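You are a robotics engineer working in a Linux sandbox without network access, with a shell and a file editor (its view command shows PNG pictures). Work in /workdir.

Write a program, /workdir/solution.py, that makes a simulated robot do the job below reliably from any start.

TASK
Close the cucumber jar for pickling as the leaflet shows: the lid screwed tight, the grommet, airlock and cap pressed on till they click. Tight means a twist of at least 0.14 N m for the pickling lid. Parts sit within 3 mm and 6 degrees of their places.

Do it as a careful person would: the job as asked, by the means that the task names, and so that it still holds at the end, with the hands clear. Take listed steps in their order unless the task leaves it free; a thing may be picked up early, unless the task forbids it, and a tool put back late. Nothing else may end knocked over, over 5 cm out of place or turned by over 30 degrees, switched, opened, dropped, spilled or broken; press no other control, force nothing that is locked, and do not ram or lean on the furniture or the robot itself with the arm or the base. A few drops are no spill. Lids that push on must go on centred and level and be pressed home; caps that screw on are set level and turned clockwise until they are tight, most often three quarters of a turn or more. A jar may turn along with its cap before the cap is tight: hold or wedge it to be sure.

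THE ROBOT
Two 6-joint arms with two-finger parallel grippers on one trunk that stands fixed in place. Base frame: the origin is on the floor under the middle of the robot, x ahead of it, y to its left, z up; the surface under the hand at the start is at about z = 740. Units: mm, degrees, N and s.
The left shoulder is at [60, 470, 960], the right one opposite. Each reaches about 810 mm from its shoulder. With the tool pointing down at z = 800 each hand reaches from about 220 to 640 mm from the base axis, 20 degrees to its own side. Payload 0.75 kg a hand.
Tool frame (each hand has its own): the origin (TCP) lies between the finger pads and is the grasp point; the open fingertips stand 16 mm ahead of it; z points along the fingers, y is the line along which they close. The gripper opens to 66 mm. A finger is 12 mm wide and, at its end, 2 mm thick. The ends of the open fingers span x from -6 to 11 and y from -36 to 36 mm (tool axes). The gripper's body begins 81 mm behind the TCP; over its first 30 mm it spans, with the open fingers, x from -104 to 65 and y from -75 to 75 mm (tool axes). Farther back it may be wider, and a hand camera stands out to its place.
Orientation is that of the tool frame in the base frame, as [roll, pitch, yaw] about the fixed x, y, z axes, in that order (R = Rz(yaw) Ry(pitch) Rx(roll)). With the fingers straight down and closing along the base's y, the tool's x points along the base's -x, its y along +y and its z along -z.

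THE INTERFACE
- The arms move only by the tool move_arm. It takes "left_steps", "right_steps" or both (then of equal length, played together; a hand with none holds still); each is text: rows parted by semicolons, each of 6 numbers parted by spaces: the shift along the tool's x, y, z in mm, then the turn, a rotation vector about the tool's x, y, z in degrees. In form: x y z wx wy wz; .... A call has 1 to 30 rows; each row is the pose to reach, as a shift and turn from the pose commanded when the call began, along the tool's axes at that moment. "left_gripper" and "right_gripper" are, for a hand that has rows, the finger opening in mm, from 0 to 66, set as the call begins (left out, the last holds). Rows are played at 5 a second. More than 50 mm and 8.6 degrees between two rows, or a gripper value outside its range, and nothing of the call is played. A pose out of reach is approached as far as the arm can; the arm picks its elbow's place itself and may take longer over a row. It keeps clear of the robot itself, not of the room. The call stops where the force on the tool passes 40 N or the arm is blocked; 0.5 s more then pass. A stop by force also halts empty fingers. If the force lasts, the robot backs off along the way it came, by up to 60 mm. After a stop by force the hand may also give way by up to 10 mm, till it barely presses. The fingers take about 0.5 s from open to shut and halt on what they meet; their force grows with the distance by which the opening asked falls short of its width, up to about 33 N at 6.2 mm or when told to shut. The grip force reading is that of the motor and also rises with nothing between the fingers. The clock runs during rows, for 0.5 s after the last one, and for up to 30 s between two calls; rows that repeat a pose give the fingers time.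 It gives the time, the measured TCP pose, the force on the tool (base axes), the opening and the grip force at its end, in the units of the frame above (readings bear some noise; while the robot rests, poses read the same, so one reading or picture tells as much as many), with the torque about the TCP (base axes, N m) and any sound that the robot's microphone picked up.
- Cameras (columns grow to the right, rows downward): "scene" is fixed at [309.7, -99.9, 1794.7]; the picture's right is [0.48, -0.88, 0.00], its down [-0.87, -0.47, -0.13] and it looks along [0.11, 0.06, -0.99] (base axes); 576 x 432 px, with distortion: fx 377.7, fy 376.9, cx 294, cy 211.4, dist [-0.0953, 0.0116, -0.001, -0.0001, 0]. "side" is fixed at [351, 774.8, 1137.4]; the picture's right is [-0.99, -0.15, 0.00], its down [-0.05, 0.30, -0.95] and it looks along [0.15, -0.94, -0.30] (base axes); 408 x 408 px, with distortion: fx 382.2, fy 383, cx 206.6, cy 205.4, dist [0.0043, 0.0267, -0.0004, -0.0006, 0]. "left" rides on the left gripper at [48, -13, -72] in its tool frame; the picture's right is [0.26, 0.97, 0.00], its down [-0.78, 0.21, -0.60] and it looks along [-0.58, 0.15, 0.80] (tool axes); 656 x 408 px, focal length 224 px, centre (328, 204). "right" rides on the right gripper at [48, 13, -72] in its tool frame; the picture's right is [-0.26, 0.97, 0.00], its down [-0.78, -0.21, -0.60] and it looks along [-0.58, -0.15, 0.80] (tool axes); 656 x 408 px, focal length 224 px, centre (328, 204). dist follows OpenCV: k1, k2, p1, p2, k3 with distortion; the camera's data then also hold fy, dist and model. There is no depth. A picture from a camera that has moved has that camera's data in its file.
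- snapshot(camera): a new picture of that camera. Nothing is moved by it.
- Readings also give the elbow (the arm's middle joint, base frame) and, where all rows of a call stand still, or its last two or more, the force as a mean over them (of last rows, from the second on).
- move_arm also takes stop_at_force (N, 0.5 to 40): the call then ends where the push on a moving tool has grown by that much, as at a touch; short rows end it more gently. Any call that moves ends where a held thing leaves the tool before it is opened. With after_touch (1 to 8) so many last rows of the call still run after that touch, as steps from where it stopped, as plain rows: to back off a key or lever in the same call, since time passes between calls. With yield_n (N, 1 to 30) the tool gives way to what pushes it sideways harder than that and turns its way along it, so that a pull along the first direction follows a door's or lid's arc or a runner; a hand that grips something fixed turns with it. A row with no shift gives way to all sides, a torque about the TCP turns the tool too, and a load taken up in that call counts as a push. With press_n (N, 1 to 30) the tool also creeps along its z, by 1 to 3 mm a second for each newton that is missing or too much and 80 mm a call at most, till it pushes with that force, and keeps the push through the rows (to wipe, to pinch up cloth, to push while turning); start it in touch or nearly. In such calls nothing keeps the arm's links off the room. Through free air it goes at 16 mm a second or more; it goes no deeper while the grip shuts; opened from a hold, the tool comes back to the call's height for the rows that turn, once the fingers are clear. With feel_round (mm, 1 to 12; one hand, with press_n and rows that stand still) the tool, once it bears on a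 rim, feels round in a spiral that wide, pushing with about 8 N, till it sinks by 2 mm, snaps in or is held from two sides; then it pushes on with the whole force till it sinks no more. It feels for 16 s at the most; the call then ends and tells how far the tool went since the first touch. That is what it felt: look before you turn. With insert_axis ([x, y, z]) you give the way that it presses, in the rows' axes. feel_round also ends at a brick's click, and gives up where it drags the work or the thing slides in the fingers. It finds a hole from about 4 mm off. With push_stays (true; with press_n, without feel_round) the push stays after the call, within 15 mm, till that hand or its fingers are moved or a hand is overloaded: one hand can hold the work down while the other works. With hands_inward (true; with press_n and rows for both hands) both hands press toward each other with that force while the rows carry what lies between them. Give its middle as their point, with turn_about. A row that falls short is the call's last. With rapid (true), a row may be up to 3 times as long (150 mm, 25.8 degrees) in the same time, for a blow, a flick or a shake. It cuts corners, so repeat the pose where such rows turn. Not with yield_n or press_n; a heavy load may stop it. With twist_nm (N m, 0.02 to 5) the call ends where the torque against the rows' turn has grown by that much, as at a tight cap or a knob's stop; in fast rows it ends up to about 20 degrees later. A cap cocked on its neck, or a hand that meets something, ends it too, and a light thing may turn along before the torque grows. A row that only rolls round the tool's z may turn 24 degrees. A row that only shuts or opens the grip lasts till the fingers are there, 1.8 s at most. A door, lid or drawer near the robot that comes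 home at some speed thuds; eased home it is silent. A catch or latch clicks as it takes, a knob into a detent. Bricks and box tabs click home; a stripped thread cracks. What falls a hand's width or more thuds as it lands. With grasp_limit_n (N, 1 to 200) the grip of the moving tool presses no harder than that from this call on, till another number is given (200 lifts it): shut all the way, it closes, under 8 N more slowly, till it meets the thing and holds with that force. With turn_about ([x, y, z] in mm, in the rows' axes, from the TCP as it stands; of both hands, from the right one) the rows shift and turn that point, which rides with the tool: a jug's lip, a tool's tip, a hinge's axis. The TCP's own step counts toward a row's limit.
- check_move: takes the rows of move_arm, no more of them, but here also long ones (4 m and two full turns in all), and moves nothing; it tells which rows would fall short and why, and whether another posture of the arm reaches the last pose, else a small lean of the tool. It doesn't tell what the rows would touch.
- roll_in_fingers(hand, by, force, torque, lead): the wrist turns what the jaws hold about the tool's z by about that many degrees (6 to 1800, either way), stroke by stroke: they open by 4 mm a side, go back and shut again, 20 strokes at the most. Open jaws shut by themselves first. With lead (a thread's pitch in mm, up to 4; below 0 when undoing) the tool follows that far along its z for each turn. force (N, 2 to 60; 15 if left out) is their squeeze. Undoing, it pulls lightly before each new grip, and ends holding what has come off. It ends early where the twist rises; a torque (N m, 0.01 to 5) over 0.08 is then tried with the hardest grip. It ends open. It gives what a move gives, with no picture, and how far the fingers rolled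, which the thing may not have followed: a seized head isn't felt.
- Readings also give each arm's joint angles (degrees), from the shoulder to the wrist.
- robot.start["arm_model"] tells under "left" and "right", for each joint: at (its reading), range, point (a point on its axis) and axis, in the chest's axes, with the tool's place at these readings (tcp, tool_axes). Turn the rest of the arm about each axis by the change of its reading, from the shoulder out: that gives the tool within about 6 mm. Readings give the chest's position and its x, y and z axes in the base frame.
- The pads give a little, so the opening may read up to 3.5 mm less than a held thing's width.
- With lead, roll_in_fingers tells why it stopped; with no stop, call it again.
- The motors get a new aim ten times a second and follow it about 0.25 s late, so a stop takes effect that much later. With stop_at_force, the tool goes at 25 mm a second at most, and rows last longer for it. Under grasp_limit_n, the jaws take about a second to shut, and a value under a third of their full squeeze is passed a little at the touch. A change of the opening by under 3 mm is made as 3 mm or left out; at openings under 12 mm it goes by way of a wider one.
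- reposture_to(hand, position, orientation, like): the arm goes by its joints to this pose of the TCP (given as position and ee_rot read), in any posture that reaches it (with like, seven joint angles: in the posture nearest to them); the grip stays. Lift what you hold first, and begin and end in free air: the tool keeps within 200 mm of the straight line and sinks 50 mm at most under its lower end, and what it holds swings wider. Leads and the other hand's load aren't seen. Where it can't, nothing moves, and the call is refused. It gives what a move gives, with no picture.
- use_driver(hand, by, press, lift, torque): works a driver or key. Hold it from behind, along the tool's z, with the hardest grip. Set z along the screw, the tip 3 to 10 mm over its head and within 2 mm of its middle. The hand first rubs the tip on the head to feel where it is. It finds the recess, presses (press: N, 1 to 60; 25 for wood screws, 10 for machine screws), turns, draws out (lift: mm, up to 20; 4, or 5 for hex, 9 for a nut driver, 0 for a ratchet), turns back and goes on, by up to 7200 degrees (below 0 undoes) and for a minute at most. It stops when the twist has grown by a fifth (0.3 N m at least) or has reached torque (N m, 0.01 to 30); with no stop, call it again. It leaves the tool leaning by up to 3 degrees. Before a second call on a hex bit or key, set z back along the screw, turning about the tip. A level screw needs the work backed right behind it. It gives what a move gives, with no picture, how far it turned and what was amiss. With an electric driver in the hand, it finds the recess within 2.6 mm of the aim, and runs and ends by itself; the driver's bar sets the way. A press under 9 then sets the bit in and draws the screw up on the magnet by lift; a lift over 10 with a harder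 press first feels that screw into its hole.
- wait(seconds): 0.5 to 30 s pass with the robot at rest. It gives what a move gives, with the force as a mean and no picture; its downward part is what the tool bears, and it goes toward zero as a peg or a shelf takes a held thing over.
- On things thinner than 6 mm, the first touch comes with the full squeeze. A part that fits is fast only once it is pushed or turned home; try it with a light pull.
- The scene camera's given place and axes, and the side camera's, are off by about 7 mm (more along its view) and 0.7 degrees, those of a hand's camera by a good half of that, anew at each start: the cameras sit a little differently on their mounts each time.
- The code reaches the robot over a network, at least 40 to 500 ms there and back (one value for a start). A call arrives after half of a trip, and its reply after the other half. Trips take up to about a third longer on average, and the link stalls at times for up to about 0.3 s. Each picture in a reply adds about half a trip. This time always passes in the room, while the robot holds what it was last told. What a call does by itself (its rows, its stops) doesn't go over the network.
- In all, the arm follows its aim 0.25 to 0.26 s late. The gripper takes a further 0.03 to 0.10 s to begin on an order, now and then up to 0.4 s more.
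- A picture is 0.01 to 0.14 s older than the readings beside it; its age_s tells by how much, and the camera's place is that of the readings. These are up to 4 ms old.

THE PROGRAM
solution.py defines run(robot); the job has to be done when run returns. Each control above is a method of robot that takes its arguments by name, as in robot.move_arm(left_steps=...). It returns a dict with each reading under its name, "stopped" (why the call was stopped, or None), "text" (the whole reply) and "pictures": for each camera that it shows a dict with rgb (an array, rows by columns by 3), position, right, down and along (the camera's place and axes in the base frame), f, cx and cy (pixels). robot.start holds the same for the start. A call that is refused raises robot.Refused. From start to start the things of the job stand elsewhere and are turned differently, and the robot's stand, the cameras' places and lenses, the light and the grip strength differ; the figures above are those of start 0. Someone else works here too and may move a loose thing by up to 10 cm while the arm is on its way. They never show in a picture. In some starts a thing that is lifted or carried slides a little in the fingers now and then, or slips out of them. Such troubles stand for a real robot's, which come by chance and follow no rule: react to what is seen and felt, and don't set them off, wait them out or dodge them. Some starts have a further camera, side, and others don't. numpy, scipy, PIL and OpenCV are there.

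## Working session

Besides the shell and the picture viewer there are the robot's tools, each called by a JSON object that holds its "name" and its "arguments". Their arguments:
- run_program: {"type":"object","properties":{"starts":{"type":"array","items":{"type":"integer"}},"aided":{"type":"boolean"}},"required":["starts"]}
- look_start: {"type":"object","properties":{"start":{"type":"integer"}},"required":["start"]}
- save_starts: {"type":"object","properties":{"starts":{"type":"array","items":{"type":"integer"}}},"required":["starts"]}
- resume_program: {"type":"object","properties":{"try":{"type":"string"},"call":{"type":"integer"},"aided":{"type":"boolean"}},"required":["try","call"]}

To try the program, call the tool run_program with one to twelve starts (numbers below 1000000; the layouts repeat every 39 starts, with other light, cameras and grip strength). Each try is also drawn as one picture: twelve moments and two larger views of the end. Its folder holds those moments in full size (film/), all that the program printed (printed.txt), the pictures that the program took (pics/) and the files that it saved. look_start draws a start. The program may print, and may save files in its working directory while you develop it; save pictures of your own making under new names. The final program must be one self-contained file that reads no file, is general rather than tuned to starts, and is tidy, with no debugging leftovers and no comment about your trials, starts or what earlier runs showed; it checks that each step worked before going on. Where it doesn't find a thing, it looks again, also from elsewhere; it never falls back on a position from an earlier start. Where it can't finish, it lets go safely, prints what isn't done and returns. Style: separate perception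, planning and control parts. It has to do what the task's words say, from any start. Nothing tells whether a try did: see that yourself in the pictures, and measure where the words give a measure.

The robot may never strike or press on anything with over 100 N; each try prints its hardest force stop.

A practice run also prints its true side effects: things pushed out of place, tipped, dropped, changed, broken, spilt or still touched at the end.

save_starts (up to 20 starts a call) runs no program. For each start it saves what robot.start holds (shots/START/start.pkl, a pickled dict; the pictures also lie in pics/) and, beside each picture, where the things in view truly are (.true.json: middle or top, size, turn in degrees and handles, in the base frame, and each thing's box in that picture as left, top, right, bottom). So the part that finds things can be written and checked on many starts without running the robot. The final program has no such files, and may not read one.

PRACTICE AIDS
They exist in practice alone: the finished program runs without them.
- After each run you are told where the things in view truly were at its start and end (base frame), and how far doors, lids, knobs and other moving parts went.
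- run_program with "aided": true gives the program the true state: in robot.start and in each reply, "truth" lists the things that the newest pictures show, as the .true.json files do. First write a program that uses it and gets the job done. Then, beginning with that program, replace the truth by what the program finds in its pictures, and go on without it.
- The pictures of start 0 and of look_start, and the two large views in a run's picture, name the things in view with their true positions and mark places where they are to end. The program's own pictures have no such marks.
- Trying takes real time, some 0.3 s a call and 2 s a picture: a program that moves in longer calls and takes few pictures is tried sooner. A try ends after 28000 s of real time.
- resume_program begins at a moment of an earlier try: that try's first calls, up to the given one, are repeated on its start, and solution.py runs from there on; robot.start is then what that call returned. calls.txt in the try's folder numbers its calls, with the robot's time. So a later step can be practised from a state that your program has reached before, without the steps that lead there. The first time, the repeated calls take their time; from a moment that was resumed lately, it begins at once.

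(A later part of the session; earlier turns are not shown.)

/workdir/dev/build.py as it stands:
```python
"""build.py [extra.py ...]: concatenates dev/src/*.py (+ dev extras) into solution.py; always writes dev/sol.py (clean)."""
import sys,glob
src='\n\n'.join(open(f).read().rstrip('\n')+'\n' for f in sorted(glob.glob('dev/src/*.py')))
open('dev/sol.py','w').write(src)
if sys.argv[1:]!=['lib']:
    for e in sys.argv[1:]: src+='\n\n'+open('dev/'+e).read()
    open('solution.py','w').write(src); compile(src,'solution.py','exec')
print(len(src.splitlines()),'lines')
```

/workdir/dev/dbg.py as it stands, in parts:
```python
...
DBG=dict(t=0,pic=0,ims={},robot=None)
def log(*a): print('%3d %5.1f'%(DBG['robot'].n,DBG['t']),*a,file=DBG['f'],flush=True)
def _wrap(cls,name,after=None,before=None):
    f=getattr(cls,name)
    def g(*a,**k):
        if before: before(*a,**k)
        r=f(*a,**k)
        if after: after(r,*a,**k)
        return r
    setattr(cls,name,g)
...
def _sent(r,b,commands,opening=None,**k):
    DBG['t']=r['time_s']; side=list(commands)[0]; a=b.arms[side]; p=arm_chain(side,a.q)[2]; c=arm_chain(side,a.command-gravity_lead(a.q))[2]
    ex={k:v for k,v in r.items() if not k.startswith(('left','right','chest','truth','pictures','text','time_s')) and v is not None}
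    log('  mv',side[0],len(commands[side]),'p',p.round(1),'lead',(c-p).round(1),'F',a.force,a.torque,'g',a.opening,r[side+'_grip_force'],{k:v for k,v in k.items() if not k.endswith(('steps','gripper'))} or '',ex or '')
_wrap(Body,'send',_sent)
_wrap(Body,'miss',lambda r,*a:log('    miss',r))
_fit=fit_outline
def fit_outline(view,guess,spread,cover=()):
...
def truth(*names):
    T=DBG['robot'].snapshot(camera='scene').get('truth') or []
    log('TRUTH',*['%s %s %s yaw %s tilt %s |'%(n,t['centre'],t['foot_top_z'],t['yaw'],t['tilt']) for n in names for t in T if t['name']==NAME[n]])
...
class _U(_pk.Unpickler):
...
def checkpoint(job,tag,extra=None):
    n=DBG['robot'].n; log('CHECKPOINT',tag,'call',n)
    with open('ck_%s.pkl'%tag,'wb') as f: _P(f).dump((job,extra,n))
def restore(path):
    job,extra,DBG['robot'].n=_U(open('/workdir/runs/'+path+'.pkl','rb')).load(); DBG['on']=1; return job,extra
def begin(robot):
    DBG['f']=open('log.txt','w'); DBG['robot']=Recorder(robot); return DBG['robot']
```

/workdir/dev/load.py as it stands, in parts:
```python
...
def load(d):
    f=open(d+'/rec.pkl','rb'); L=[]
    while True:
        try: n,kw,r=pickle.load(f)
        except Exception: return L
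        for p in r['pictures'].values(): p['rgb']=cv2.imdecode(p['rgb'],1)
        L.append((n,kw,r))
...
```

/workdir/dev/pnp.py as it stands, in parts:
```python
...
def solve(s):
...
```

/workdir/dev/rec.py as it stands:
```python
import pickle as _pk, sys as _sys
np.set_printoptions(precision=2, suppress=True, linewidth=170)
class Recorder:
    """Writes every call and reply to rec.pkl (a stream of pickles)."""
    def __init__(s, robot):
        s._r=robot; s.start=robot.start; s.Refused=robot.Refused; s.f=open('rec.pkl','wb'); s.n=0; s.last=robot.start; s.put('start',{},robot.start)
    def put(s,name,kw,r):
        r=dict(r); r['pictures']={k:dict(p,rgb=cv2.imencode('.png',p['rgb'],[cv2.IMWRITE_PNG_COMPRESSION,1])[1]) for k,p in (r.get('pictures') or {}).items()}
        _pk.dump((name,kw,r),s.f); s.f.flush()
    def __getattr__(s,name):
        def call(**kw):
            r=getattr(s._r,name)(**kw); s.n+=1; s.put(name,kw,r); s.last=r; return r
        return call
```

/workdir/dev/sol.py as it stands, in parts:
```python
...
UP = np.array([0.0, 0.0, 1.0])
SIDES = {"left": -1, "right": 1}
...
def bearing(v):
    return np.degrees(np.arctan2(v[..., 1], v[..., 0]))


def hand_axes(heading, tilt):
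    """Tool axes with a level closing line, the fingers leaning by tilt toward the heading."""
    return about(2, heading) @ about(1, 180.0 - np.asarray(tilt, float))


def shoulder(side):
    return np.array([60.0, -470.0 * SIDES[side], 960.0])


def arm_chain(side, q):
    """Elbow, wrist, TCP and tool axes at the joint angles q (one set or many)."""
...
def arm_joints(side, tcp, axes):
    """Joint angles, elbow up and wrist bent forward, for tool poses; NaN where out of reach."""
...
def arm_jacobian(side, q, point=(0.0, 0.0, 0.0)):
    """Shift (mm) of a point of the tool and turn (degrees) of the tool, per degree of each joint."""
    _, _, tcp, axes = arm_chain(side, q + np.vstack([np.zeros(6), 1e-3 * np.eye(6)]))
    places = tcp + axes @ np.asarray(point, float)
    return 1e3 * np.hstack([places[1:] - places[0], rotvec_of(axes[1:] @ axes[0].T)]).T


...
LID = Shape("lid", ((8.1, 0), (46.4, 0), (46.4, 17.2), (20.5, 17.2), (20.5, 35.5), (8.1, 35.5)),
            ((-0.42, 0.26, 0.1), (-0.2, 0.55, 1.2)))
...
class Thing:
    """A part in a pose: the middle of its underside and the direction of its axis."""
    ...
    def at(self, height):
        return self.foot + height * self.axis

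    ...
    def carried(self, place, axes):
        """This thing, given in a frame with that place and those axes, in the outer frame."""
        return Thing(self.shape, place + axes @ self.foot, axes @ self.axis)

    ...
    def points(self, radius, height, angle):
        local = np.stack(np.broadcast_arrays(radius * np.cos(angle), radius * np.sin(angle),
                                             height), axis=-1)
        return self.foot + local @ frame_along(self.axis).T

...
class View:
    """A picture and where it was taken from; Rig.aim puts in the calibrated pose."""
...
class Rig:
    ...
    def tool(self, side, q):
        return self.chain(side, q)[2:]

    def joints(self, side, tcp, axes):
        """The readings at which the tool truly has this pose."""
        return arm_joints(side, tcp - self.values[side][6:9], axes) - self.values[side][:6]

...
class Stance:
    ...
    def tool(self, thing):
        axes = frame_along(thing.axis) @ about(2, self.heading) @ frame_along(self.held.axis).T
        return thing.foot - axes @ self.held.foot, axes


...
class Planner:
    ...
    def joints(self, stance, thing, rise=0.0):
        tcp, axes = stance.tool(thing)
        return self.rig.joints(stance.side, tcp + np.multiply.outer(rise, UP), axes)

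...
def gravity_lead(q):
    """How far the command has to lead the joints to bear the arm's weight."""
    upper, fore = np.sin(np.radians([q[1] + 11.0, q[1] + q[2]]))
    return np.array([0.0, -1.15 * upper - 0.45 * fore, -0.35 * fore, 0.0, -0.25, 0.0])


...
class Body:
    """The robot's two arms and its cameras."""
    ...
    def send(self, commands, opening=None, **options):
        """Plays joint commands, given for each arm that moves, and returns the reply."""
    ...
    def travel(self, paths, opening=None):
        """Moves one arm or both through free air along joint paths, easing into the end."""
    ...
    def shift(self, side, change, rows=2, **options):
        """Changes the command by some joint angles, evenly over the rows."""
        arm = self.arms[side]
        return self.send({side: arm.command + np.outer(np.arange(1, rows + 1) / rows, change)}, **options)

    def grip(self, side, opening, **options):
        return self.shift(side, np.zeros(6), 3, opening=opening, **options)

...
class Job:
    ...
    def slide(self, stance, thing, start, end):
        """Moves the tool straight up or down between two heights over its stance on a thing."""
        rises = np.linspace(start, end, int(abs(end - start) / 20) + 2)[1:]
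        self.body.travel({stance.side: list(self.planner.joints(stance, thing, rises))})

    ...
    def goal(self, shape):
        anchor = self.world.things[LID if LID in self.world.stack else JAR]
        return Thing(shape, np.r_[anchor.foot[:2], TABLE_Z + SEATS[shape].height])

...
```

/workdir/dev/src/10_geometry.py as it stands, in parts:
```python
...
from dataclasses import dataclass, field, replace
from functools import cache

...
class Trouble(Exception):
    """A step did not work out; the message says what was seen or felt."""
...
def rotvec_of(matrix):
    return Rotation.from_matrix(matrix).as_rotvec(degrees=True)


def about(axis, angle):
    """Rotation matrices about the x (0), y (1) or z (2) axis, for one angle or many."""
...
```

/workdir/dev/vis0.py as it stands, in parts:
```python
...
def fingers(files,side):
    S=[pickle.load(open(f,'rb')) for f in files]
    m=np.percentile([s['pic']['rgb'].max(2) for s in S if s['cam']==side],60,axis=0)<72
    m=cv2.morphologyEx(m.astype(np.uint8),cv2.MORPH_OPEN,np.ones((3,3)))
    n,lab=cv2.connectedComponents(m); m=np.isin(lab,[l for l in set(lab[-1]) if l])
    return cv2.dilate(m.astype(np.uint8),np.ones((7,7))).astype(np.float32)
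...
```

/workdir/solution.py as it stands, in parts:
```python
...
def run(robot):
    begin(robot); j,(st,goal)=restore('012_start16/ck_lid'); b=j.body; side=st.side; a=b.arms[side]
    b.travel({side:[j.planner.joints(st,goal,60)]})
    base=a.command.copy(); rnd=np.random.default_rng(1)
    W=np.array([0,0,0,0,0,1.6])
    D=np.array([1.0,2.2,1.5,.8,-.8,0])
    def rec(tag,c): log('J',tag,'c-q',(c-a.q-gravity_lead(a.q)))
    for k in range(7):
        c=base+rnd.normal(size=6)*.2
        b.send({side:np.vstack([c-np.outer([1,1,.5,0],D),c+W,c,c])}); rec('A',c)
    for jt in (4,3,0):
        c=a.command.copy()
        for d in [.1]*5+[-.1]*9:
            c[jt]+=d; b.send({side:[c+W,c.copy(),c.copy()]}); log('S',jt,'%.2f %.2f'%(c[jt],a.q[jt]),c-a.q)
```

```bash
cd /workdir
cat > dev/exp.py <<'E'
def pose(j,goal): t=j.load.carried(*j.tool()); log('   foot',(t.foot-goal.foot).round(1),t.axis)
def run(robot):
    begin(robot); j,(st,goal)=restore('012_start16/ck_lid'); b=j.body; side=st.side; a=b.arms[side]
    pose(j,goal)
    ax=arm_chain(side,a.q)[3]
    r=b.shift(side,np.zeros(6),2,press_n=8,feel_round=4,insert_axis=list(-UP@ax)); pose(j,goal); truth('jar','lid')
    log(r['text'][-600:])
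    a.command=a.q+gravity_lead(a.q)
    lid=j.load.carried(*j.tool()); goal=Thing(LID,lid.foot)
    def swing(h0,h1,dz=0,**k):
        hs=np.linspace(h0,h1,int(abs(h1-h0)/7.5)+2)
        q=np.array([j.planner.joints(replace(st,heading=st.heading+h),goal,dz*(h-h0)/(h1-h0)) for h in hs])
        return b.send({side:np.vstack([a.command+q[1:]-q[0],a.command+q[-1:]-q[0],a.command+q[-1:]-q[0]])},**k)
    h=0
    for k in range(3):
        swing(h,h-45,-.4); h-=45; pose(j,goal); truth('jar','lid')
    b.grip(side,56); swing(h,h+140); h+=140; swing(h,h+100); h+=100; b.grip(side,0,grasp_limit_n=30); pose(j,goal); truth('jar','lid')
    for k in range(6):
        swing(h,h-40,-.4); h-=40; pose(j,goal); truth('jar','lid')
    checkpoint(j,'turned',(st,goal,h))
E
python3 dev/build.py rec.py dbg.py exp.py
```

```text
1463 lines
```

{"name": "resume_program", "arguments": {"try": "012_start16", "call": 104, "aided": true}}

```text
start 16: the program ran to its end; ended at 240 s after 25 calls; force stops 0; side effects: pk lid is still touched; picture: runs/015_start16/film.png
truly, at the start (base frame, mm): cucumber jar middle [238.0, -20.0, 822.0], turned 137.0 degrees; pickle press middle [307.0, -182.0, 759.0], turned 17.0 degrees; pickling weight middle [377.0, 169.0, 757.0], turned 86.0 degrees; airlock float middle [513.0, -253.0, 761.0], turned -60.0 degrees; pickling lid middle [494.0, -98.0, 758.0], turned -114.0 degrees; grommet middle [203.0, -198.0, 748.0], turned 81.0 degrees; airlock middle [340.0, -434.0, 757.0], turned -130.0 degrees; airlock cap middle [366.0, -334.0, 746.0], turned 67.0 degrees; airlock block middle [400.0, -250.0, 754.0], turned -90.0 degrees; pickling leaflet middle [696.0, -96.0, 873.0], turned -89.0 degrees
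truly, at the end (base frame, mm): cucumber jar middle [254.0, -36.0, 823.0], turned 106.0 degrees; pickle press middle [254.0, -36.0, 882.0], turned 0.0 degrees; pickling weight middle [253.0, -37.0, 883.0], turned 26.0 degrees; airlock float middle [513.0, -253.0, 761.0], turned -60.0 degrees; pickling lid middle [246.0, -32.0, 921.0], turned 112.0 degrees; grommet middle [203.0, -198.0, 748.0], turned 81.0 degrees; airlock middle [340.0, -434.0, 757.0], turned -130.0 degrees; airlock cap middle [366.0, -334.0, 746.0], turned 67.0 degrees; airlock block middle [400.0, -250.0, 754.0], turned -90.0 degrees; pinwheel middle [330.0, 806.0, 755.0], turned -100.0 degrees; pinwheel middle [250.0, 806.0, 755.0], turned 11.0 degrees
```

```bash
cd /workdir; cat runs/015_start16/log.txt | cut -c1-330; cat runs/015_start16/printed.txt | tail
```

```text
104   0.0    foot [ 0.   1.7 18.9] [-0.   -0.01  1.  ]
105 193.8   mv r 2 p [239.4 -16.  939.1] lead [ 2.2  3.9 19.7] F [1.8 8.8 9.1] [0.07 0.06 0.  ] g 40.0 27.3 {'press_n': 8, 'feel_round': 4, 'insert_axis': [np.float64(0.12186934340514737), np.float64(0.058864312860623304), np.float64(0.9907990996208287)]} {'the right tool went since the first touch': [-1.0, -6.7, -2.4]}
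105 193.8    foot [ 0.2 -1.2  5.3] [-0.02 -0.06  1.  ]
106 193.8 TRUTH jar [238.0, -22.0, 823.0] [740.0, 907.0] yaw 138.0 tilt 1 | lid [238.0, -24.0, 917.0] [898.0, 937.0] yaw -80.0 tilt 1 |
106 193.8 .5, -25.9]
left_elbow: [16.8, 457.9, 1263.1]
right_position: [239.4, -16.0, 939.1]
right_ee_rot: [-176.9, 10.2, -107.4]
right_ft_force: [1.8, 8.8, 9.1]
right_mean force: [-0.77, -0.83, 8.19]
right_torque: [0.07, 0.06, 0.0]
right_grip_width: 40.0
right_grip_force: 27.3
right_joint angles: [69.5, 21.2, 0.0, 84.9, -2.8, 63.7, -1.9]
right_elbow: [116.9, -317.2, 1217.8]
right joints allow a turn about the tool's z of: [170.0, -170.0]
the right tool went since the first touch: [-1.0, -6.7, -2.4]
chest position: [-0.1, 0.0, 960.2]
chest axes: [[1.0, 0.0, 0.0], [0.0, 1.0, -0.0001], [0.0, 0.0001, 1.0]]
107 197.5   mv r 9 p [242.  -22.3 940. ] lead [-1.3  5.4 -1. ] F [-1.2  1.3  6.6] [-0.12 -0.15  0.06] g 39.2 25.7  
107 197.5    foot [ 1.  -5.1  0.2] [-0.02 -0.06  1.  ]
108 197.5 TRUTH jar [239.0, -24.0, 824.0] [739.0, 909.0] yaw 138.0 tilt 2 | lid [239.0, -28.0, 918.0] [897.0, 938.0] yaw -121.0 tilt 2 |
109 201.1   mv r 9 p [242.4 -25.  939.1] lead [-1.2  6.5 -1.3] F [-0.4 -0.3  6.8] [-0.01  0.02  0.03] g 39.2 25.5  
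109 201.1    foot [ 0.9 -5.8 -0.7] [-0.01 -0.05  1.  ]
110 201.1 TRUTH jar [239.0, -24.0, 824.0] [739.0, 910.0] yaw 138.0 tilt 3 | lid [239.0, -28.0, 917.0] [896.0, 938.0] yaw -166.0 tilt 3 |
111 204.7   mv r 9 p [238.8 -25.7 937.4] lead [ 1.4  5.9 -1.2] F [ 0.8 -0.3  7.6] [-0.12  0.17  0.07] g 39.2 25.1  
111 204.7    foot [-1.1 -4.7 -1.7] [-0.02 -0.05  1.  ]
112 204.7 TRUTH jar [238.0, -24.0, 824.0] [739.0, 909.0] yaw 137.0 tilt 2 | lid [237.0, -28.0, 916.0] [896.0, 936.0] yaw 149.0 tilt 2 |
113 207.3   mv r 3 p [238.  -27.  931.4] lead [2.2 7.2 4.7] F [0.  0.7 4. ] [0.03 0.11 0.03] g 56.2 0.0  
114 212.6   mv r 21 p [241.3 -22.8 932.9] lead [-2.1  6.8  5. ] F [1.2 2.3 3.8] [ 0.11  0.05 -0.08] g 55.9 0.1  
115 216.8   mv r 16 p [239.3 -25.7 932.1] lead [-2.9  7.9  3. ] F [-0.8 -0.5  5. ] [-0.02 -0.04 -0.11] g 56.2 0.1  
116 218.7   mv r 3 p [239.1 -24.  933. ] lead [-2.7  6.2  2.1] F [-0.1  1.2  5. ] [ 0.03 -0.11 -0.05] g 40.7 29.7 {'grasp_limit_n': 30} 
116 218.7    foot [ 3.8 -5.6 -4.5] [-0.02 -0.05  1.  ]
117 218.7 TRUTH jar [238.0, -23.0, 824.0] [739.0, 908.0] yaw 138.0 tilt 2 | lid [238.0, -27.0, 918.0] [897.0, 940.0] yaw -19.0 tilt 3 |
118 222.1   mv r 8 p [239.2 -20.3 933.1] lead [-2.1  3.6  2.6] F [2.2 7.4 7.4] [-0.17 -0.12  0.08] g 40.7 28.6  
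118 222.1    foot [ 3.1 -3.8 -4.8] [-0.02 -0.05  1.  ]
119 222.1 TRUTH jar [239.0, -22.0, 823.0] [740.0, 906.0] yaw 138.0 tilt 0 | lid [239.0, -23.0, 919.0] [896.0, 941.0] yaw -58.0 tilt 4 |
120 225.7   mv r 8 p [238.7 -21.  934.8] lead [-0.2  4.9  1.9] F [1.3 5.  9.5] [-0.34  0.11  0.07] g 40.7 28.8  
120 225.7    foot [ 0.7 -5.4 -3.8] [-0.02 -0.05  1.  ]
121 225.7 TRUTH jar [239.0, -21.0, 822.0] [740.0, 905.0] yaw 138.0 tilt 0 | lid [239.0, -24.0, 919.0] [898.0, 941.0] yaw -98.0 tilt 4 |
122 229.1   mv r 8 p [237.6 -20.4 935.2] lead [2.2 4.1 1.8] F [-0.9  2.9  7.4] [0.07 0.26 0.12] g 40.7 28.7  
122 229.1    foot [-2.7 -4.6 -4.1] [-0.01 -0.05  1.  ]
123 229.1 TRUTH jar [239.0, -21.0, 822.0] [740.0, 905.0] yaw 138.0 tilt 0 | lid [238.0, -24.0, 919.0] [896.0, 942.0] yaw -137.0 tilt 5 |
124 232.5   mv r 8 p [234.8 -20.7 935.5] lead [6.1 3.4 1. ] F [-2.7  0.1  5.8] [0.31 0.14 0.12] g 39.2 26.0  
124 232.5    foot [-7.1 -3.2 -4.2] [-0.   -0.06  1.  ]
125 232.5 TRUTH jar [239.0, -21.0, 822.0] [740.0, 905.0] yaw 137.0 tilt 0 | lid [236.0, -25.0, 919.0] [895.0, 943.0] yaw -170.0 tilt 5 |
126 235.9   mv r 8 p [238.5 -20.6 935.9] lead [ 2.6  1.9 -0.6] F [0.4 4.1 4.5] [ 0.29 -0.14  0.22] g 39.2 24.9  
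126 235.9    foot [-2.7 -0.8 -3.8] [-0.02 -0.06  1.  ]
127 235.9 TRUTH jar [244.0, -24.0, 823.0] [740.0, 905.0] yaw 128.0 tilt 0 | lid [240.0, -26.0, 919.0] [896.0, 943.0] yaw 152.0 tilt 5 |
128 239.3   mv r 8 p [245.4 -24.9 936.5] lead [-5.2  5.1 -2.8] F [2.6 2.5 6.6] [ 0.25 -0.24  0.16] g 39.2 24.9  
128 239.3    foot [ 6.1 -3.4 -2.7] [-0.03 -0.06  1.  ]
129 239.3 TRUTH jar [254.0, -36.0, 823.0] [740.0, 905.0] yaw 106.0 tilt 0 | lid [246.0, -32.0, 921.0] [897.0, 945.0] yaw 112.0 tilt 5 |
129 239.3 CHECKPOINT turned call 129
```

```bash
cd /workdir
cat > dev/exp.py <<'E'
K0=np.array([1.5,4.6,2.8,1.7,1.7,1.0])
def run(robot):
    b=Body(begin(robot)); T=np.array([t['centre'][:2] for t in robot.start['truth']]); spot={}
    for side,s in SIDES.items():
        g=np.stack(np.meshgrid(np.arange(340,480,20),-s*np.arange(130,330,20)),-1).reshape(-1,2)
        spot[side]=g[np.argmax(np.linalg.norm(g[:,None]-T,axis=2).min(1))]
    def Q(side,z):
        p=np.r_[spot[side],z]; return arm_joints(side,p,hand_axes(bearing(p-shoulder(side)),10))
    b.travel({s:[Q(s,1000),Q(s,800),Q(s,780)] for s in SIDES},0)
    z={s:780 for s in SIDES}
    for s in SIDES:
        while z[s]>730:
            b.shift(s,Q(s,z[s]-6)-Q(s,z[s]),1); z[s]-=6
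            if b.arms[s].force[2]>5: break
    base={s:b.arms[s].q+gravity_lead(b.arms[s].q) for s in SIDES}; q0={s:b.arms[s].q for s in SIDES}
    for F in ([0,0,-10],[0,0,-20],[0,0,-30],[6,0,-30],[0,6,-30],[-6,0,-30],[0,-6,-30],[0,0,-34],[0,0,-20],[0,0,-8]):
        cm={}
        for s,a in b.arms.items():
            c=base[s]+(arm_jacobian(s,q0[s],[0,0,18])[:3].T@F)*0.0573/K0
            cm[s]=[(a.command+c)/2,c,c,c,c]
        r=b.send(cm)
        for s,a in b.arms.items():
            J=arm_jacobian(s,a.q); f=np.array(r[s+'_mean force']); tau=-(J[:3].T@f*0.0573+J[3:].T@a.torque)
            log('K',s,*(a.command-a.q-gravity_lead(a.q)).round(2),*tau.round(2),'|',f,a.q-q0[s])
    b.travel({s:[Q(s,850)] for s in SIDES})
E
python3 dev/build.py rec.py dbg.py exp.py
```

```text
1468 lines
```

{"name": "run_program", "arguments": {"starts": [1,2], "aided": true}}

```text
start 1: the program crashed; ended at 3 s after 1 calls; force stops 1, the hardest at 52 N; side effects: none; picture: runs/016_start1/film.png
truly, at the start (base frame, mm): cucumber jar middle [407.0, -173.0, 822.0], turned 112.0 degrees; pickle press middle [351.0, -27.0, 759.0], turned -155.0 degrees; pickling weight middle [545.0, -138.0, 757.0], turned 75.0 degrees; airlock float middle [523.0, -283.0, 761.0], turned 40.0 degrees; pickling lid middle [447.0, 136.0, 758.0], turned 100.0 degrees; grommet middle [372.0, -266.0, 748.0], turned -107.0 degrees; airlock middle [337.0, -359.0, 757.0], turned -144.0 degrees; airlock cap middle [304.0, -151.0, 746.0], turned 75.0 degrees; airlock block middle [450.0, -300.0, 754.0], turned -90.0 degrees
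truly, at the end (base frame, mm): cucumber jar middle [407.0, -173.0, 823.0], turned 113.0 degrees; pickle press middle [351.0, -27.0, 759.0], turned -155.0 degrees; pickling weight middle [545.0, -138.0, 757.0], turned 75.0 degrees; airlock float middle [523.0, -283.0, 761.0], turned 40.0 degrees; pickling lid middle [447.0, 136.0, 758.0], turned 100.0 degrees; grommet middle [372.0, -266.0, 748.0], turned -107.0 degrees; airlock middle [337.0, -359.0, 757.0], turned -144.0 degrees; airlock cap middle [304.0, -151.0, 746.0], turned 75.0 degrees; airlock block middle [450.0, -300.0, 754.0], turned -90.0 degrees; pickling leaflet middle [706.0, -167.0, 873.0], turned -92.0 degrees
Traceback (most recent call last):
  File "solution.py", line 1452, in run
    b.travel({s:[Q(s,1000),Q(s,800),Q(s,780)] for s in SIDES},0)
    ~~~~~~~~^^^^^^^^^^^^^^^^^^^^^^^^^^^^^^^^^^^^^^^^^^^^^^^^^^^^
  File "solution.py", line 1167, in travel
    raise Trouble(f"the arm was stopped on its way: {reply['stopped']}")
<run_path>.Trouble: the arm was stopped on its way: stopped in row 14 (right hand): the force on the tool passed its limit at 52 N (the readings are from after the stop); the commanded pose is now the measured one

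start 2: the program ran to its end; ended at 29 s after 20 calls; force stops 0; side effects: none; picture: runs/016_start2/film.png
truly, at the start (base frame, mm): cucumber jar middle [510.0, -69.0, 822.0], turned 93.0 degrees; pickle press middle [268.0, -89.0, 759.0], turned 20.0 degrees; pickling weight middle [370.0, 138.0, 757.0], turned 16.0 degrees; airlock float middle [490.0, -235.0, 761.0], turned -56.0 degrees; pickling lid middle [493.0, 73.0, 758.0], turned -170.0 degrees; grommet middle [583.0, -159.0, 748.0], turned -101.0 degrees; airlock middle [408.0, -94.0, 757.0], turned 4.0 degrees; airlock cap middle [570.0, -347.0, 746.0], turned -119.0 degrees; airlock block middle [450.0, -350.0, 754.0], turned -90.0 degrees; pickling leaflet middle [744.0, -72.0, 873.0], turned -81.0 degrees
truly, at the end (base frame, mm): cucumber jar middle [510.0, -69.0, 822.0], turned 93.0 degrees; pickle press middle [268.0, -89.0, 759.0], turned 20.0 degrees; pickling weight middle [370.0, 138.0, 757.0], turned 16.0 degrees; airlock float middle [490.0, -235.0, 761.0], turned -56.0 degrees; pickling lid middle [493.0, 73.0, 758.0], turned -170.0 degrees; grommet middle [583.0, -159.0, 748.0], turned -101.0 degrees; airlock middle [408.0, -94.0, 757.0], turned 4.0 degrees; airlock cap middle [570.0, -347.0, 746.0], turned -119.0 degrees; airlock block middle [450.0, -350.0, 754.0], turned -90.0 degrees; box of canning salt middle [835.0, 310.0, 830.0], turned -81.0 degrees; pinwheel middle [460.0, 706.0, 755.0], turned 8.0 degrees; pinwheel middle [380.0, 706.0, 755.0], turned -100.0 degrees; pickling leaflet middle [744.0, -72.0, 873.0], turned -81.0 degrees; pinwheel middle [300.0, 706.0, 755.0], turned 11.0 degrees
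```

```bash
cd /workdir; cat > dev/t_k.py <<'E'
import sys,numpy as np
np.set_printoptions(precision=2,suppress=True,linewidth=200)
for d in sys.argv[1:]:
  for s in ('left','right'):
    R=np.array([l.split('|')[0].split()[4:] for l in open(d+'/log.txt') if ' K '+s in l],float)
    print(d,s,[ '%.2f(%.2f,%.2f)'%(*np.polyfit(R[:,6+i],R[:,i],1)**[-1,1],np.std(R[:,i]-np.polyval(np.polyfit(R[:,6+i],R[:,i],1),R[:,6+i]))) for i in range(5)])
E
python3 dev/t_k.py runs/016_start{1,2}; grep " K left" runs/016_start1/log.txt | cut -c12-
```

```text
Traceback (most recent call last):
  File "/workdir/dev/t_k.py", line 6, in <module>
    print(d,s,[ '%.2f(%.2f,%.2f)'%(*np.polyfit(R[:,6+i],R[:,i],1)**[-1,1],np.std(R[:,i]-np.polyval(np.polyfit(R[:,6+i],R[:,i],1),R[:,6+i]))) for i in range(5)])
                                               ~^^^^^^^
IndexError: too many indices for array: array is 1-dimensional, but 2 were indexed
```

```bash
cd /workdir && python3 dev/t_k.py runs/016_start2; grep " K left" runs/016_start2/log.txt | cut -c12-;  grep " K right" runs/016_start2/log.txt | cut -c12-
```

```text
runs/016_start2 left ['1.34(0.01,0.09)', '4.32(0.23,0.19)', '4.23(-0.15,0.09)', '1.37(0.21,0.20)', '2.01(0.06,0.15)']
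runs/016_start2 right ['1.14(0.08,0.13)', '4.04(0.16,0.21)', '4.16(-0.20,0.09)', '2.10(0.21,0.29)', '2.07(0.03,0.11)']
 left -0.17 1.0 0.68 0.64 0.38 -0.63 -0.08 4.54 3.67 -0.01 1.06 0.0 | [ 3.74 -1.69  8.76] [ 0.17 -0.06  0.12 -0.64 -0.16  0.63]
 left -0.07 2.01 1.38 0.2 0.74 -0.14 -0.16 7.6 5.98 0.0 1.67 0.02 | [ 5.82 -2.69 14.95] [ 0.07 -0.14  0.23 -0.2  -0.3   0.14]
 left -0.03 3.02 2.02 0.01 1.26 -0.04 0.22 12.16 8.71 0.06 2.42 0.01 | [ 6.77 -2.12 24.65] [ 0.03 -0.2   0.4  -0.01 -0.6   0.04]
 left -0.71 2.72 1.15 0.1 0.56 -0.28 -1.01 10.1 5.84 -0.28 1.06 -0.03 | [ 0.98 -2.97 22.94] [ 0.07 -0.17  0.38 -0.24 -0.6   0.28]
 left -1.64 3.13 2.35 -0.34 1.55 -0.04 -2.23 13.29 10.84 -0.68 3.23 -0.11 | [ 9.32 -9.52 25.37] [ 0.03 -0.21  0.43 -0.01 -0.61  0.04]
 left 0.61 3.37 2.77 0.15 2.12 -0.03 0.62 14.29 12.56 0.08 4.0 -0.07 | [15.15 -4.64 25.93] [ 0.03 -0.29  0.54 -0.01 -0.76  0.03]
 left 1.53 2.93 1.64 0.55 0.98 -0.15 2.02 10.03 7.08 0.42 1.98 -0.04 | [ 6.71  2.3  20.37] [ 0.08 -0.23  0.43 -0.2  -0.6   0.15]
 left -0.12 3.45 2.24 0.39 1.5 -0.26 -0.13 13.26 10.05 -0.06 2.79 -0.03 | [ 8.95 -3.95 26.49] [ 0.12 -0.26  0.51 -0.39 -0.75  0.26]
 left -0.02 2.1 1.11 -0.07 1.22 0.24 -0.13 8.75 6.02 -0.07 1.59 -0.05 | [ 3.9  -2.03 18.15] [ 0.02 -0.23  0.51  0.07 -0.78 -0.24]
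 left -0.06 0.91 0.32 0.12 0.44 0.13 -0.1 2.46 1.97 -0.0 0.55 0.02 | [ 1.99 -0.98  4.81] [ 0.06 -0.16  0.33 -0.12 -0.27 -0.13]
 right -0.06 0.88 0.58 0.2 0.36 -0.05 -0.18 4.46 3.11 -0.03 0.77 0.0 | [ 1.44  1.9  11.08] [ 0.06 -0.08  0.11 -0.2  -0.14  0.05]
 right -0.14 1.72 1.11 0.66 0.9 -0.85 0.08 5.98 5.66 0.06 1.81 0.05 | [ 5.82  4.57 12.5 ] [ 0.14 -0.12  0.28 -0.66 -0.46  0.85]
 right -0.14 2.52 1.73 0.66 1.31 -0.85 -0.12 9.38 7.91 0.05 2.55 0.05 | [ 6.22  5.67 20.54] [ 0.14 -0.11  0.36 -0.66 -0.65  0.85]
 right -0.95 2.23 1.17 -0.15 0.4 -0.12 -1.13 6.97 4.76 -0.34 1.17 -0.08 | [ 0.43  4.65 17.43] [-0.01 -0.03  0.15 -0.04 -0.32  0.12]
 right 1.08 2.31 1.22 0.18 0.59 0.1 1.12 9.31 6.02 0.28 1.32 0.05 | [ 4.81 -0.02 24.08] [ 0.04 -0.08  0.21  0.04 -0.42 -0.1 ]
 right 0.89 2.73 2.5 0.34 1.88 0.08 0.77 11.46 11.26 0.24 3.79 0.05 | [12.9   8.21 23.  ] [ 0.07 -0.1   0.35 -0.15 -0.64 -0.08]
 right -1.21 2.7 2.35 0.32 1.84 -0.5 -1.54 10.23 10.9 -0.39 3.77 -0.06 | [ 9.33 13.78 19.33] [ 0.09 -0.11  0.39 -0.54 -0.68  0.5 ]
 right -0.04 2.83 2.02 0.18 1.39 -0.01 -0.2 9.88 8.96 -0.03 2.94 0.0 | [ 7.83  7.47 20.83] [ 0.04 -0.1   0.34 -0.18 -0.64  0.01]
 right 0.06 1.75 1.03 -0.24 1.05 0.68 -0.24 6.26 5.49 -0.05 1.8 0.01 | [ 4.3   4.52 13.39] [-0.06 -0.14  0.36  0.24 -0.61 -0.68]
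 right 0.03 0.81 0.24 -0.17 0.62 0.48 -0.0 2.53 2.31 -0.06 0.83 -0.04 | [1.93 1.82 5.1 ] [-0.03 -0.17  0.31  0.17 -0.44 -0.48]
```

```bash
cd /workdir
cat > dev/src/40_control.py <<'E'
# =============================================================================================
# Control: moving the soft arms
# =============================================================================================

JOINT_STIFFNESS = np.array([1.4, 4.4, 4.1, 1.5, 2.0, 1.0])         # N m per degree
JOINT_FRICTION = np.array([0.22, 0.68, 0.38, 0.06, 0.06, 0.22])    # in degrees of command
ROW_SHIFT, ROW_TURN = 45.0, 8.0


def gravity_lead(q):
    """How far the command has to lead the joints to bear the arm's weight."""
    upper, fore = np.sin(np.radians([q[1] + 11.0, q[1] + q[2]]))
    return np.array([0.0, -1.15 * upper - 0.45 * fore, -0.35 * fore, 0.0, -0.25, 0.0])


def push_lead(side, q, push, point):
    """How far the command has to lead for a point of the tool to push straight down."""
    return -push * np.degrees(arm_jacobian(side, q, point)[2]) / 1000 / JOINT_STIFFNESS


def rows_needed(side, corners):
    """Cuts a joint path finely and counts the rows that it takes to get to each of its points."""
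    fine = np.vstack([np.linspace(a, b, 40) for a, b in zip(corners, corners[1:])])
    _, _, tcp, axes = arm_chain(side, fine)
    shift = np.linalg.norm(np.diff(tcp, axis=0), axis=1) / ROW_SHIFT
    swing = np.linalg.norm(rotvec_of(axes[1:] @ np.swapaxes(axes[:-1], 1, 2)), axis=1) / ROW_TURN
    return fine, np.r_[0.0, np.cumsum(np.maximum(shift, swing) + 1e-9)]


class Arm:
    """One arm's readings, and the joint angles that it is thought to be commanded to."""

    def __init__(self, side, reply):
        self.side = side
        self.read(reply)
        self.bias = np.zeros(6)    # the lead that is needed beyond gravity_lead
        self.drag = np.zeros(6)    # how far each joint's friction is taken up, from -1 to 1
        self.command = self.holding(self.q)

    def read(self, reply):
        axes = Rotation.from_euler("xyz", reply[self.side + "_ee_rot"], degrees=True).as_matrix()
        self.q = arm_joints(self.side, np.array(reply[self.side + "_position"], float), axes)
        self.opening = reply[self.side + "_grip_width"]
        self.force = np.array(reply.get(self.side + "_mean force", reply[self.side + "_ft_force"]))
        self.torque = np.array(reply[self.side + "_torque"], float)

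    def holding(self, q):
        """The command under which the joints rest at q without any strain."""
        return q + gravity_lead(q) + self.bias

    def learn_bias(self):
        self.bias += 0.5 * (self.command - JOINT_FRICTION * self.drag - self.holding(self.q))

    def steps(self, commands):
        """The rows that take the command through these joint angles; they then count as sent."""
        _, _, tcp, axes = arm_chain(self.side, np.vstack([self.command, commands]))
        rows = np.hstack([(tcp[1:] - tcp[0]) @ axes[0], rotvec_of(axes[0].T @ axes[1:])])
        for change in np.diff(np.vstack([self.command, commands]), axis=0):
            self.drag = np.clip(self.drag + change / JOINT_FRICTION, -1, 1)
        self.command = np.array(commands[-1])
        return "; ".join(" ".join(f"{value:.3f}" for value in row) for row in rows)

    def commands_along(self, path, push=0.0, point=(0.0, 0.0, 0.0)):
        """Commands for a joint path, led by what weight, friction and a push will hold back."""
        commands = []
        for before, q in zip([self.q, *path], path):
            lead = push_lead(self.side, q, push, point)
            way = np.tanh((q - before + np.clip(lead, -0.3, 0.3)) / 0.2)
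            commands.append(self.holding(q) + lead + JOINT_FRICTION * way)
        return commands


class Body:
    """The robot's two arms and its cameras."""

    def __init__(self, robot):
        self.robot = robot
        self.arms = {side: Arm(side, robot.start) for side in SIDES}

    def send(self, commands, opening=None, **options):
        """Plays joint commands, given for each arm that moves, and returns the reply."""
        for side, rows in commands.items():
            options[side + "_steps"] = self.arms[side].steps(rows)
            if opening is not None:
                options[side + "_gripper"] = float(opening)
        reply = self.robot.move_arm(**options)
        for arm in self.arms.values():
            arm.read(reply)
        return reply

    def travel(self, paths, opening=None):
        """Moves one arm or both through free air along joint paths, easing into the end."""
        cut = {side: rows_needed(side, [self.arms[side].command, *self.arms[side].commands_along(path)])
               for side, path in paths.items()}
        length = max(max(count[-1] for _, count in cut.values()), 0.3)
        rows = int(np.ceil(length + 0.6))
        share = np.r_[np.linspace(0, 1 - min(0.25 / length, 0.4), rows + 1)[1:], 1.0]
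        commands = {side: np.column_stack([np.interp(share * count[-1], count, joint)
                                           for joint in fine.T])
                    for side, (fine, count) in cut.items()}
        for batch in np.array_split(np.arange(rows + 1), rows // 28 + 1):
            reply = self.send({side: c[batch] for side, c in commands.items()}, opening)
            if reply["stopped"]:
                raise Trouble(f"the arm was stopped on its way: {reply['stopped']}")
        for side in paths:
            self.arms[side].learn_bias()

    def shift(self, side, change, rows=2, **options):
        """Changes the command by some joint angles, evenly over the rows."""
        arm = self.arms[side]
        return self.send({side: arm.command + np.outer(np.arange(1, rows + 1) / rows, change)}, **options)

    def bear(self, side, path, push, point, **options):
        """Follows a fine joint path while a point of the tool pushes straight down."""
        return self.send({side: self.arms[side].commands_along(path, push, point)}, **options)

    def grip(self, side, opening, **options):
        """Takes all strain off the joints where they stand, and sets the fingers."""
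        arm = self.arms[side]
        return self.send({side: [arm.holding(arm.q)] * 3}, opening, **options)

    def miss(self, side, goal, point):
        """How far a point of the tool is from where it would be at the goal's joint angles."""
        _, _, tcp, axes = arm_chain(side, np.array([goal, self.arms[side].q]))
        return np.subtract(*(tcp + axes @ point))

    def nudge(self, side, goal, point, height_weight=0.7):
        """Moves a point of the tool a short way to its goal, sparing joints that would reverse."""
        arm = self.arms[side]
        slope = arm_jacobian(side, arm.q, point)
        weights = np.array([2.0, 2.0, height_weight, 1.2, 1.2, 0.3])
        wanted = np.r_[self.miss(side, goal, point), slope[3:] @ (goal - arm.q)] * weights
        slope = slope * weights[:, None]
        options = []
        for used in product((0, 1), repeat=3):
            part = slope * np.r_[used, 1, 1, 1]
            change = np.linalg.solve(part.T @ part + 0.3 * np.eye(6), part.T @ wanted)
            slack = np.tanh(np.abs(change) / 0.03) * JOINT_FRICTION * (np.sign(change) - arm.drag)
            doubt = part * (0.25 * np.abs(slack) + 0.06)
            options.append((np.sum((wanted - part @ change)**2) + np.sum(doubt**2), change + slack))
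        change = min(options, key=lambda option: option[0])[1]
        rows = int(np.linalg.norm(wanted[:3] / weights[:3]) / 8) + 1
        return self.send({side: arm.command + np.outer(np.r_[1:rows + 1, rows] / rows, change)})

    def picture(self, camera):
        opening = self.arms[camera].opening if camera in SIDES else None
        return View(camera, self.robot.snapshot(camera=camera)["pictures"][camera], opening)
E
sed -i 's/^from functools import cache/from functools import cache\nfrom itertools import product/' dev/src/10_geometry.py
python3 - <<'E'
import re
s=open('/workdir/dev/dbg.py').read()
s=s.replace("c=arm_chain(side,a.command-gravity_lead(a.q))[2]","c=arm_chain(side,a.command-gravity_lead(a.q)-a.bias)[2]")
s=s.replace("_wrap(Body,'miss',lambda r,*a:log('    miss',r))\n","")
s=s.replace("{k:v for k,v in k.items() if not k.endswith(('steps','gripper'))} or ''","{k:v for k,v in k.items() if not k.endswith(('steps','gripper','_n'))} or ''")
s=s.replace("job,extra,DBG['robot'].n=_U(open('/workdir/runs/'+path+'.pkl','rb')).load(); DBG['on']=1; return job,extra","job,extra,DBG['robot'].n=_U(open('/workdir/runs/'+path+'.pkl','rb')).load(); DBG['on']=1\n    for a in job.body.arms.values(): a.__dict__.setdefault('bias',np.zeros(6))\n    return job,extra")
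open('/workdir/dev/dbg.py','w').write(s)
E
cat > dev/exp.py <<'E'
def pose(j,goal): t=j.load.carried(*j.tool()); log('   foot',(t.foot-goal.foot).round(1),t.axis); return t.foot-goal.foot
def run(robot):
    begin(robot); j,(st,goal)=restore('012_start16/ck_lid'); b=j.body; side=st.side; a=b.arms[side]
    a.learn_bias()
    b.travel({side:[j.planner.joints(st,goal,45)]}); j.slide(st,goal,45,26); e=pose(j,goal)
    for r in (22,19,18,18,18):
        if r==18 and np.hypot(*e[:2])<.8: break
        b.nudge(side,j.planner.joints(st,goal,min(r,e[2])),j.load.foot); e=pose(j,goal)
    for k in range(6):
        b.nudge(side,j.planner.joints(st,goal,e[2]-3.5),j.load.foot); e0=e; e=pose(j,goal)
        if a.force[2]>4.5: break
    truth('jar','lid')
    def swing(by,push,**k):
        tcp,ax=j.tool(); R=about(2,np.linspace(0,by,int(abs(by)/7.5)+2)[1:])
        path=list(j.rig.joints(side,goal.foot+R@(tcp-goal.foot),R@ax))
        return b.bear(side,path+path[-1:]*2 if 0 else path,push,j.load.at(28),**k)
    for n in range(3):
        for k in range(3 if n==0 else 4):
            r=swing(-50 if n==0 else -60,4); pose(j,goal); truth('jar','lid')
            if a.torque[2]>.25: break
        if a.torque[2]>.25: break
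        b.grip(side,56); swing(120,0); swing(120,0); b.grip(side,0,grasp_limit_n=30); pose(j,goal); truth('jar','lid')
    checkpoint(j,'turned',(st,goal))
E
python3 dev/build.py rec.py dbg.py exp.py
```

```text
1487 lines
```

{"name": "resume_program", "arguments": {"try": "012_start16", "call": 104, "aided": true}}

```text
start 16: the program ran to its end; ended at 252 s after 41 calls; force stops 0; side effects: pk lid is still touched; picture: runs/017_start16/film.png
truly, at the start (base frame, mm): cucumber jar middle [238.0, -20.0, 822.0], turned 137.0 degrees; pickle press middle [307.0, -182.0, 759.0], turned 17.0 degrees; pickling weight middle [377.0, 169.0, 757.0], turned 86.0 degrees; airlock float middle [513.0, -253.0, 761.0], turned -60.0 degrees; pickling lid middle [494.0, -98.0, 758.0], turned -114.0 degrees; grommet middle [203.0, -198.0, 748.0], turned 81.0 degrees; airlock middle [340.0, -434.0, 757.0], turned -130.0 degrees; airlock cap middle [366.0, -334.0, 746.0], turned 67.0 degrees; airlock block middle [400.0, -250.0, 754.0], turned -90.0 degrees; pickling leaflet middle [696.0, -96.0, 873.0], turned -89.0 degrees
truly, at the end (base frame, mm): cucumber jar middle [238.0, -20.0, 823.0], turned 137.0 degrees; pickle press middle [239.0, -22.0, 881.0], turned 37.0 degrees; pickling weight middle [239.0, -22.0, 883.0], turned 66.0 degrees; airlock float middle [513.0, -253.0, 761.0], turned -60.0 degrees; pickling lid middle [238.0, -20.0, 909.0], turned -166.0 degrees; grommet middle [203.0, -198.0, 748.0], turned 81.0 degrees; airlock middle [340.0, -434.0, 757.0], turned -130.0 degrees; airlock cap middle [366.0, -334.0, 746.0], turned 67.0 degrees; airlock block middle [400.0, -250.0, 754.0], turned -90.0 degrees; pinwheel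 middle [330.0, 806.0, 755.0], turned -100.0 degrees; pinwheel middle [250.0, 806.0, 755.0], turned 11.0 degrees
```

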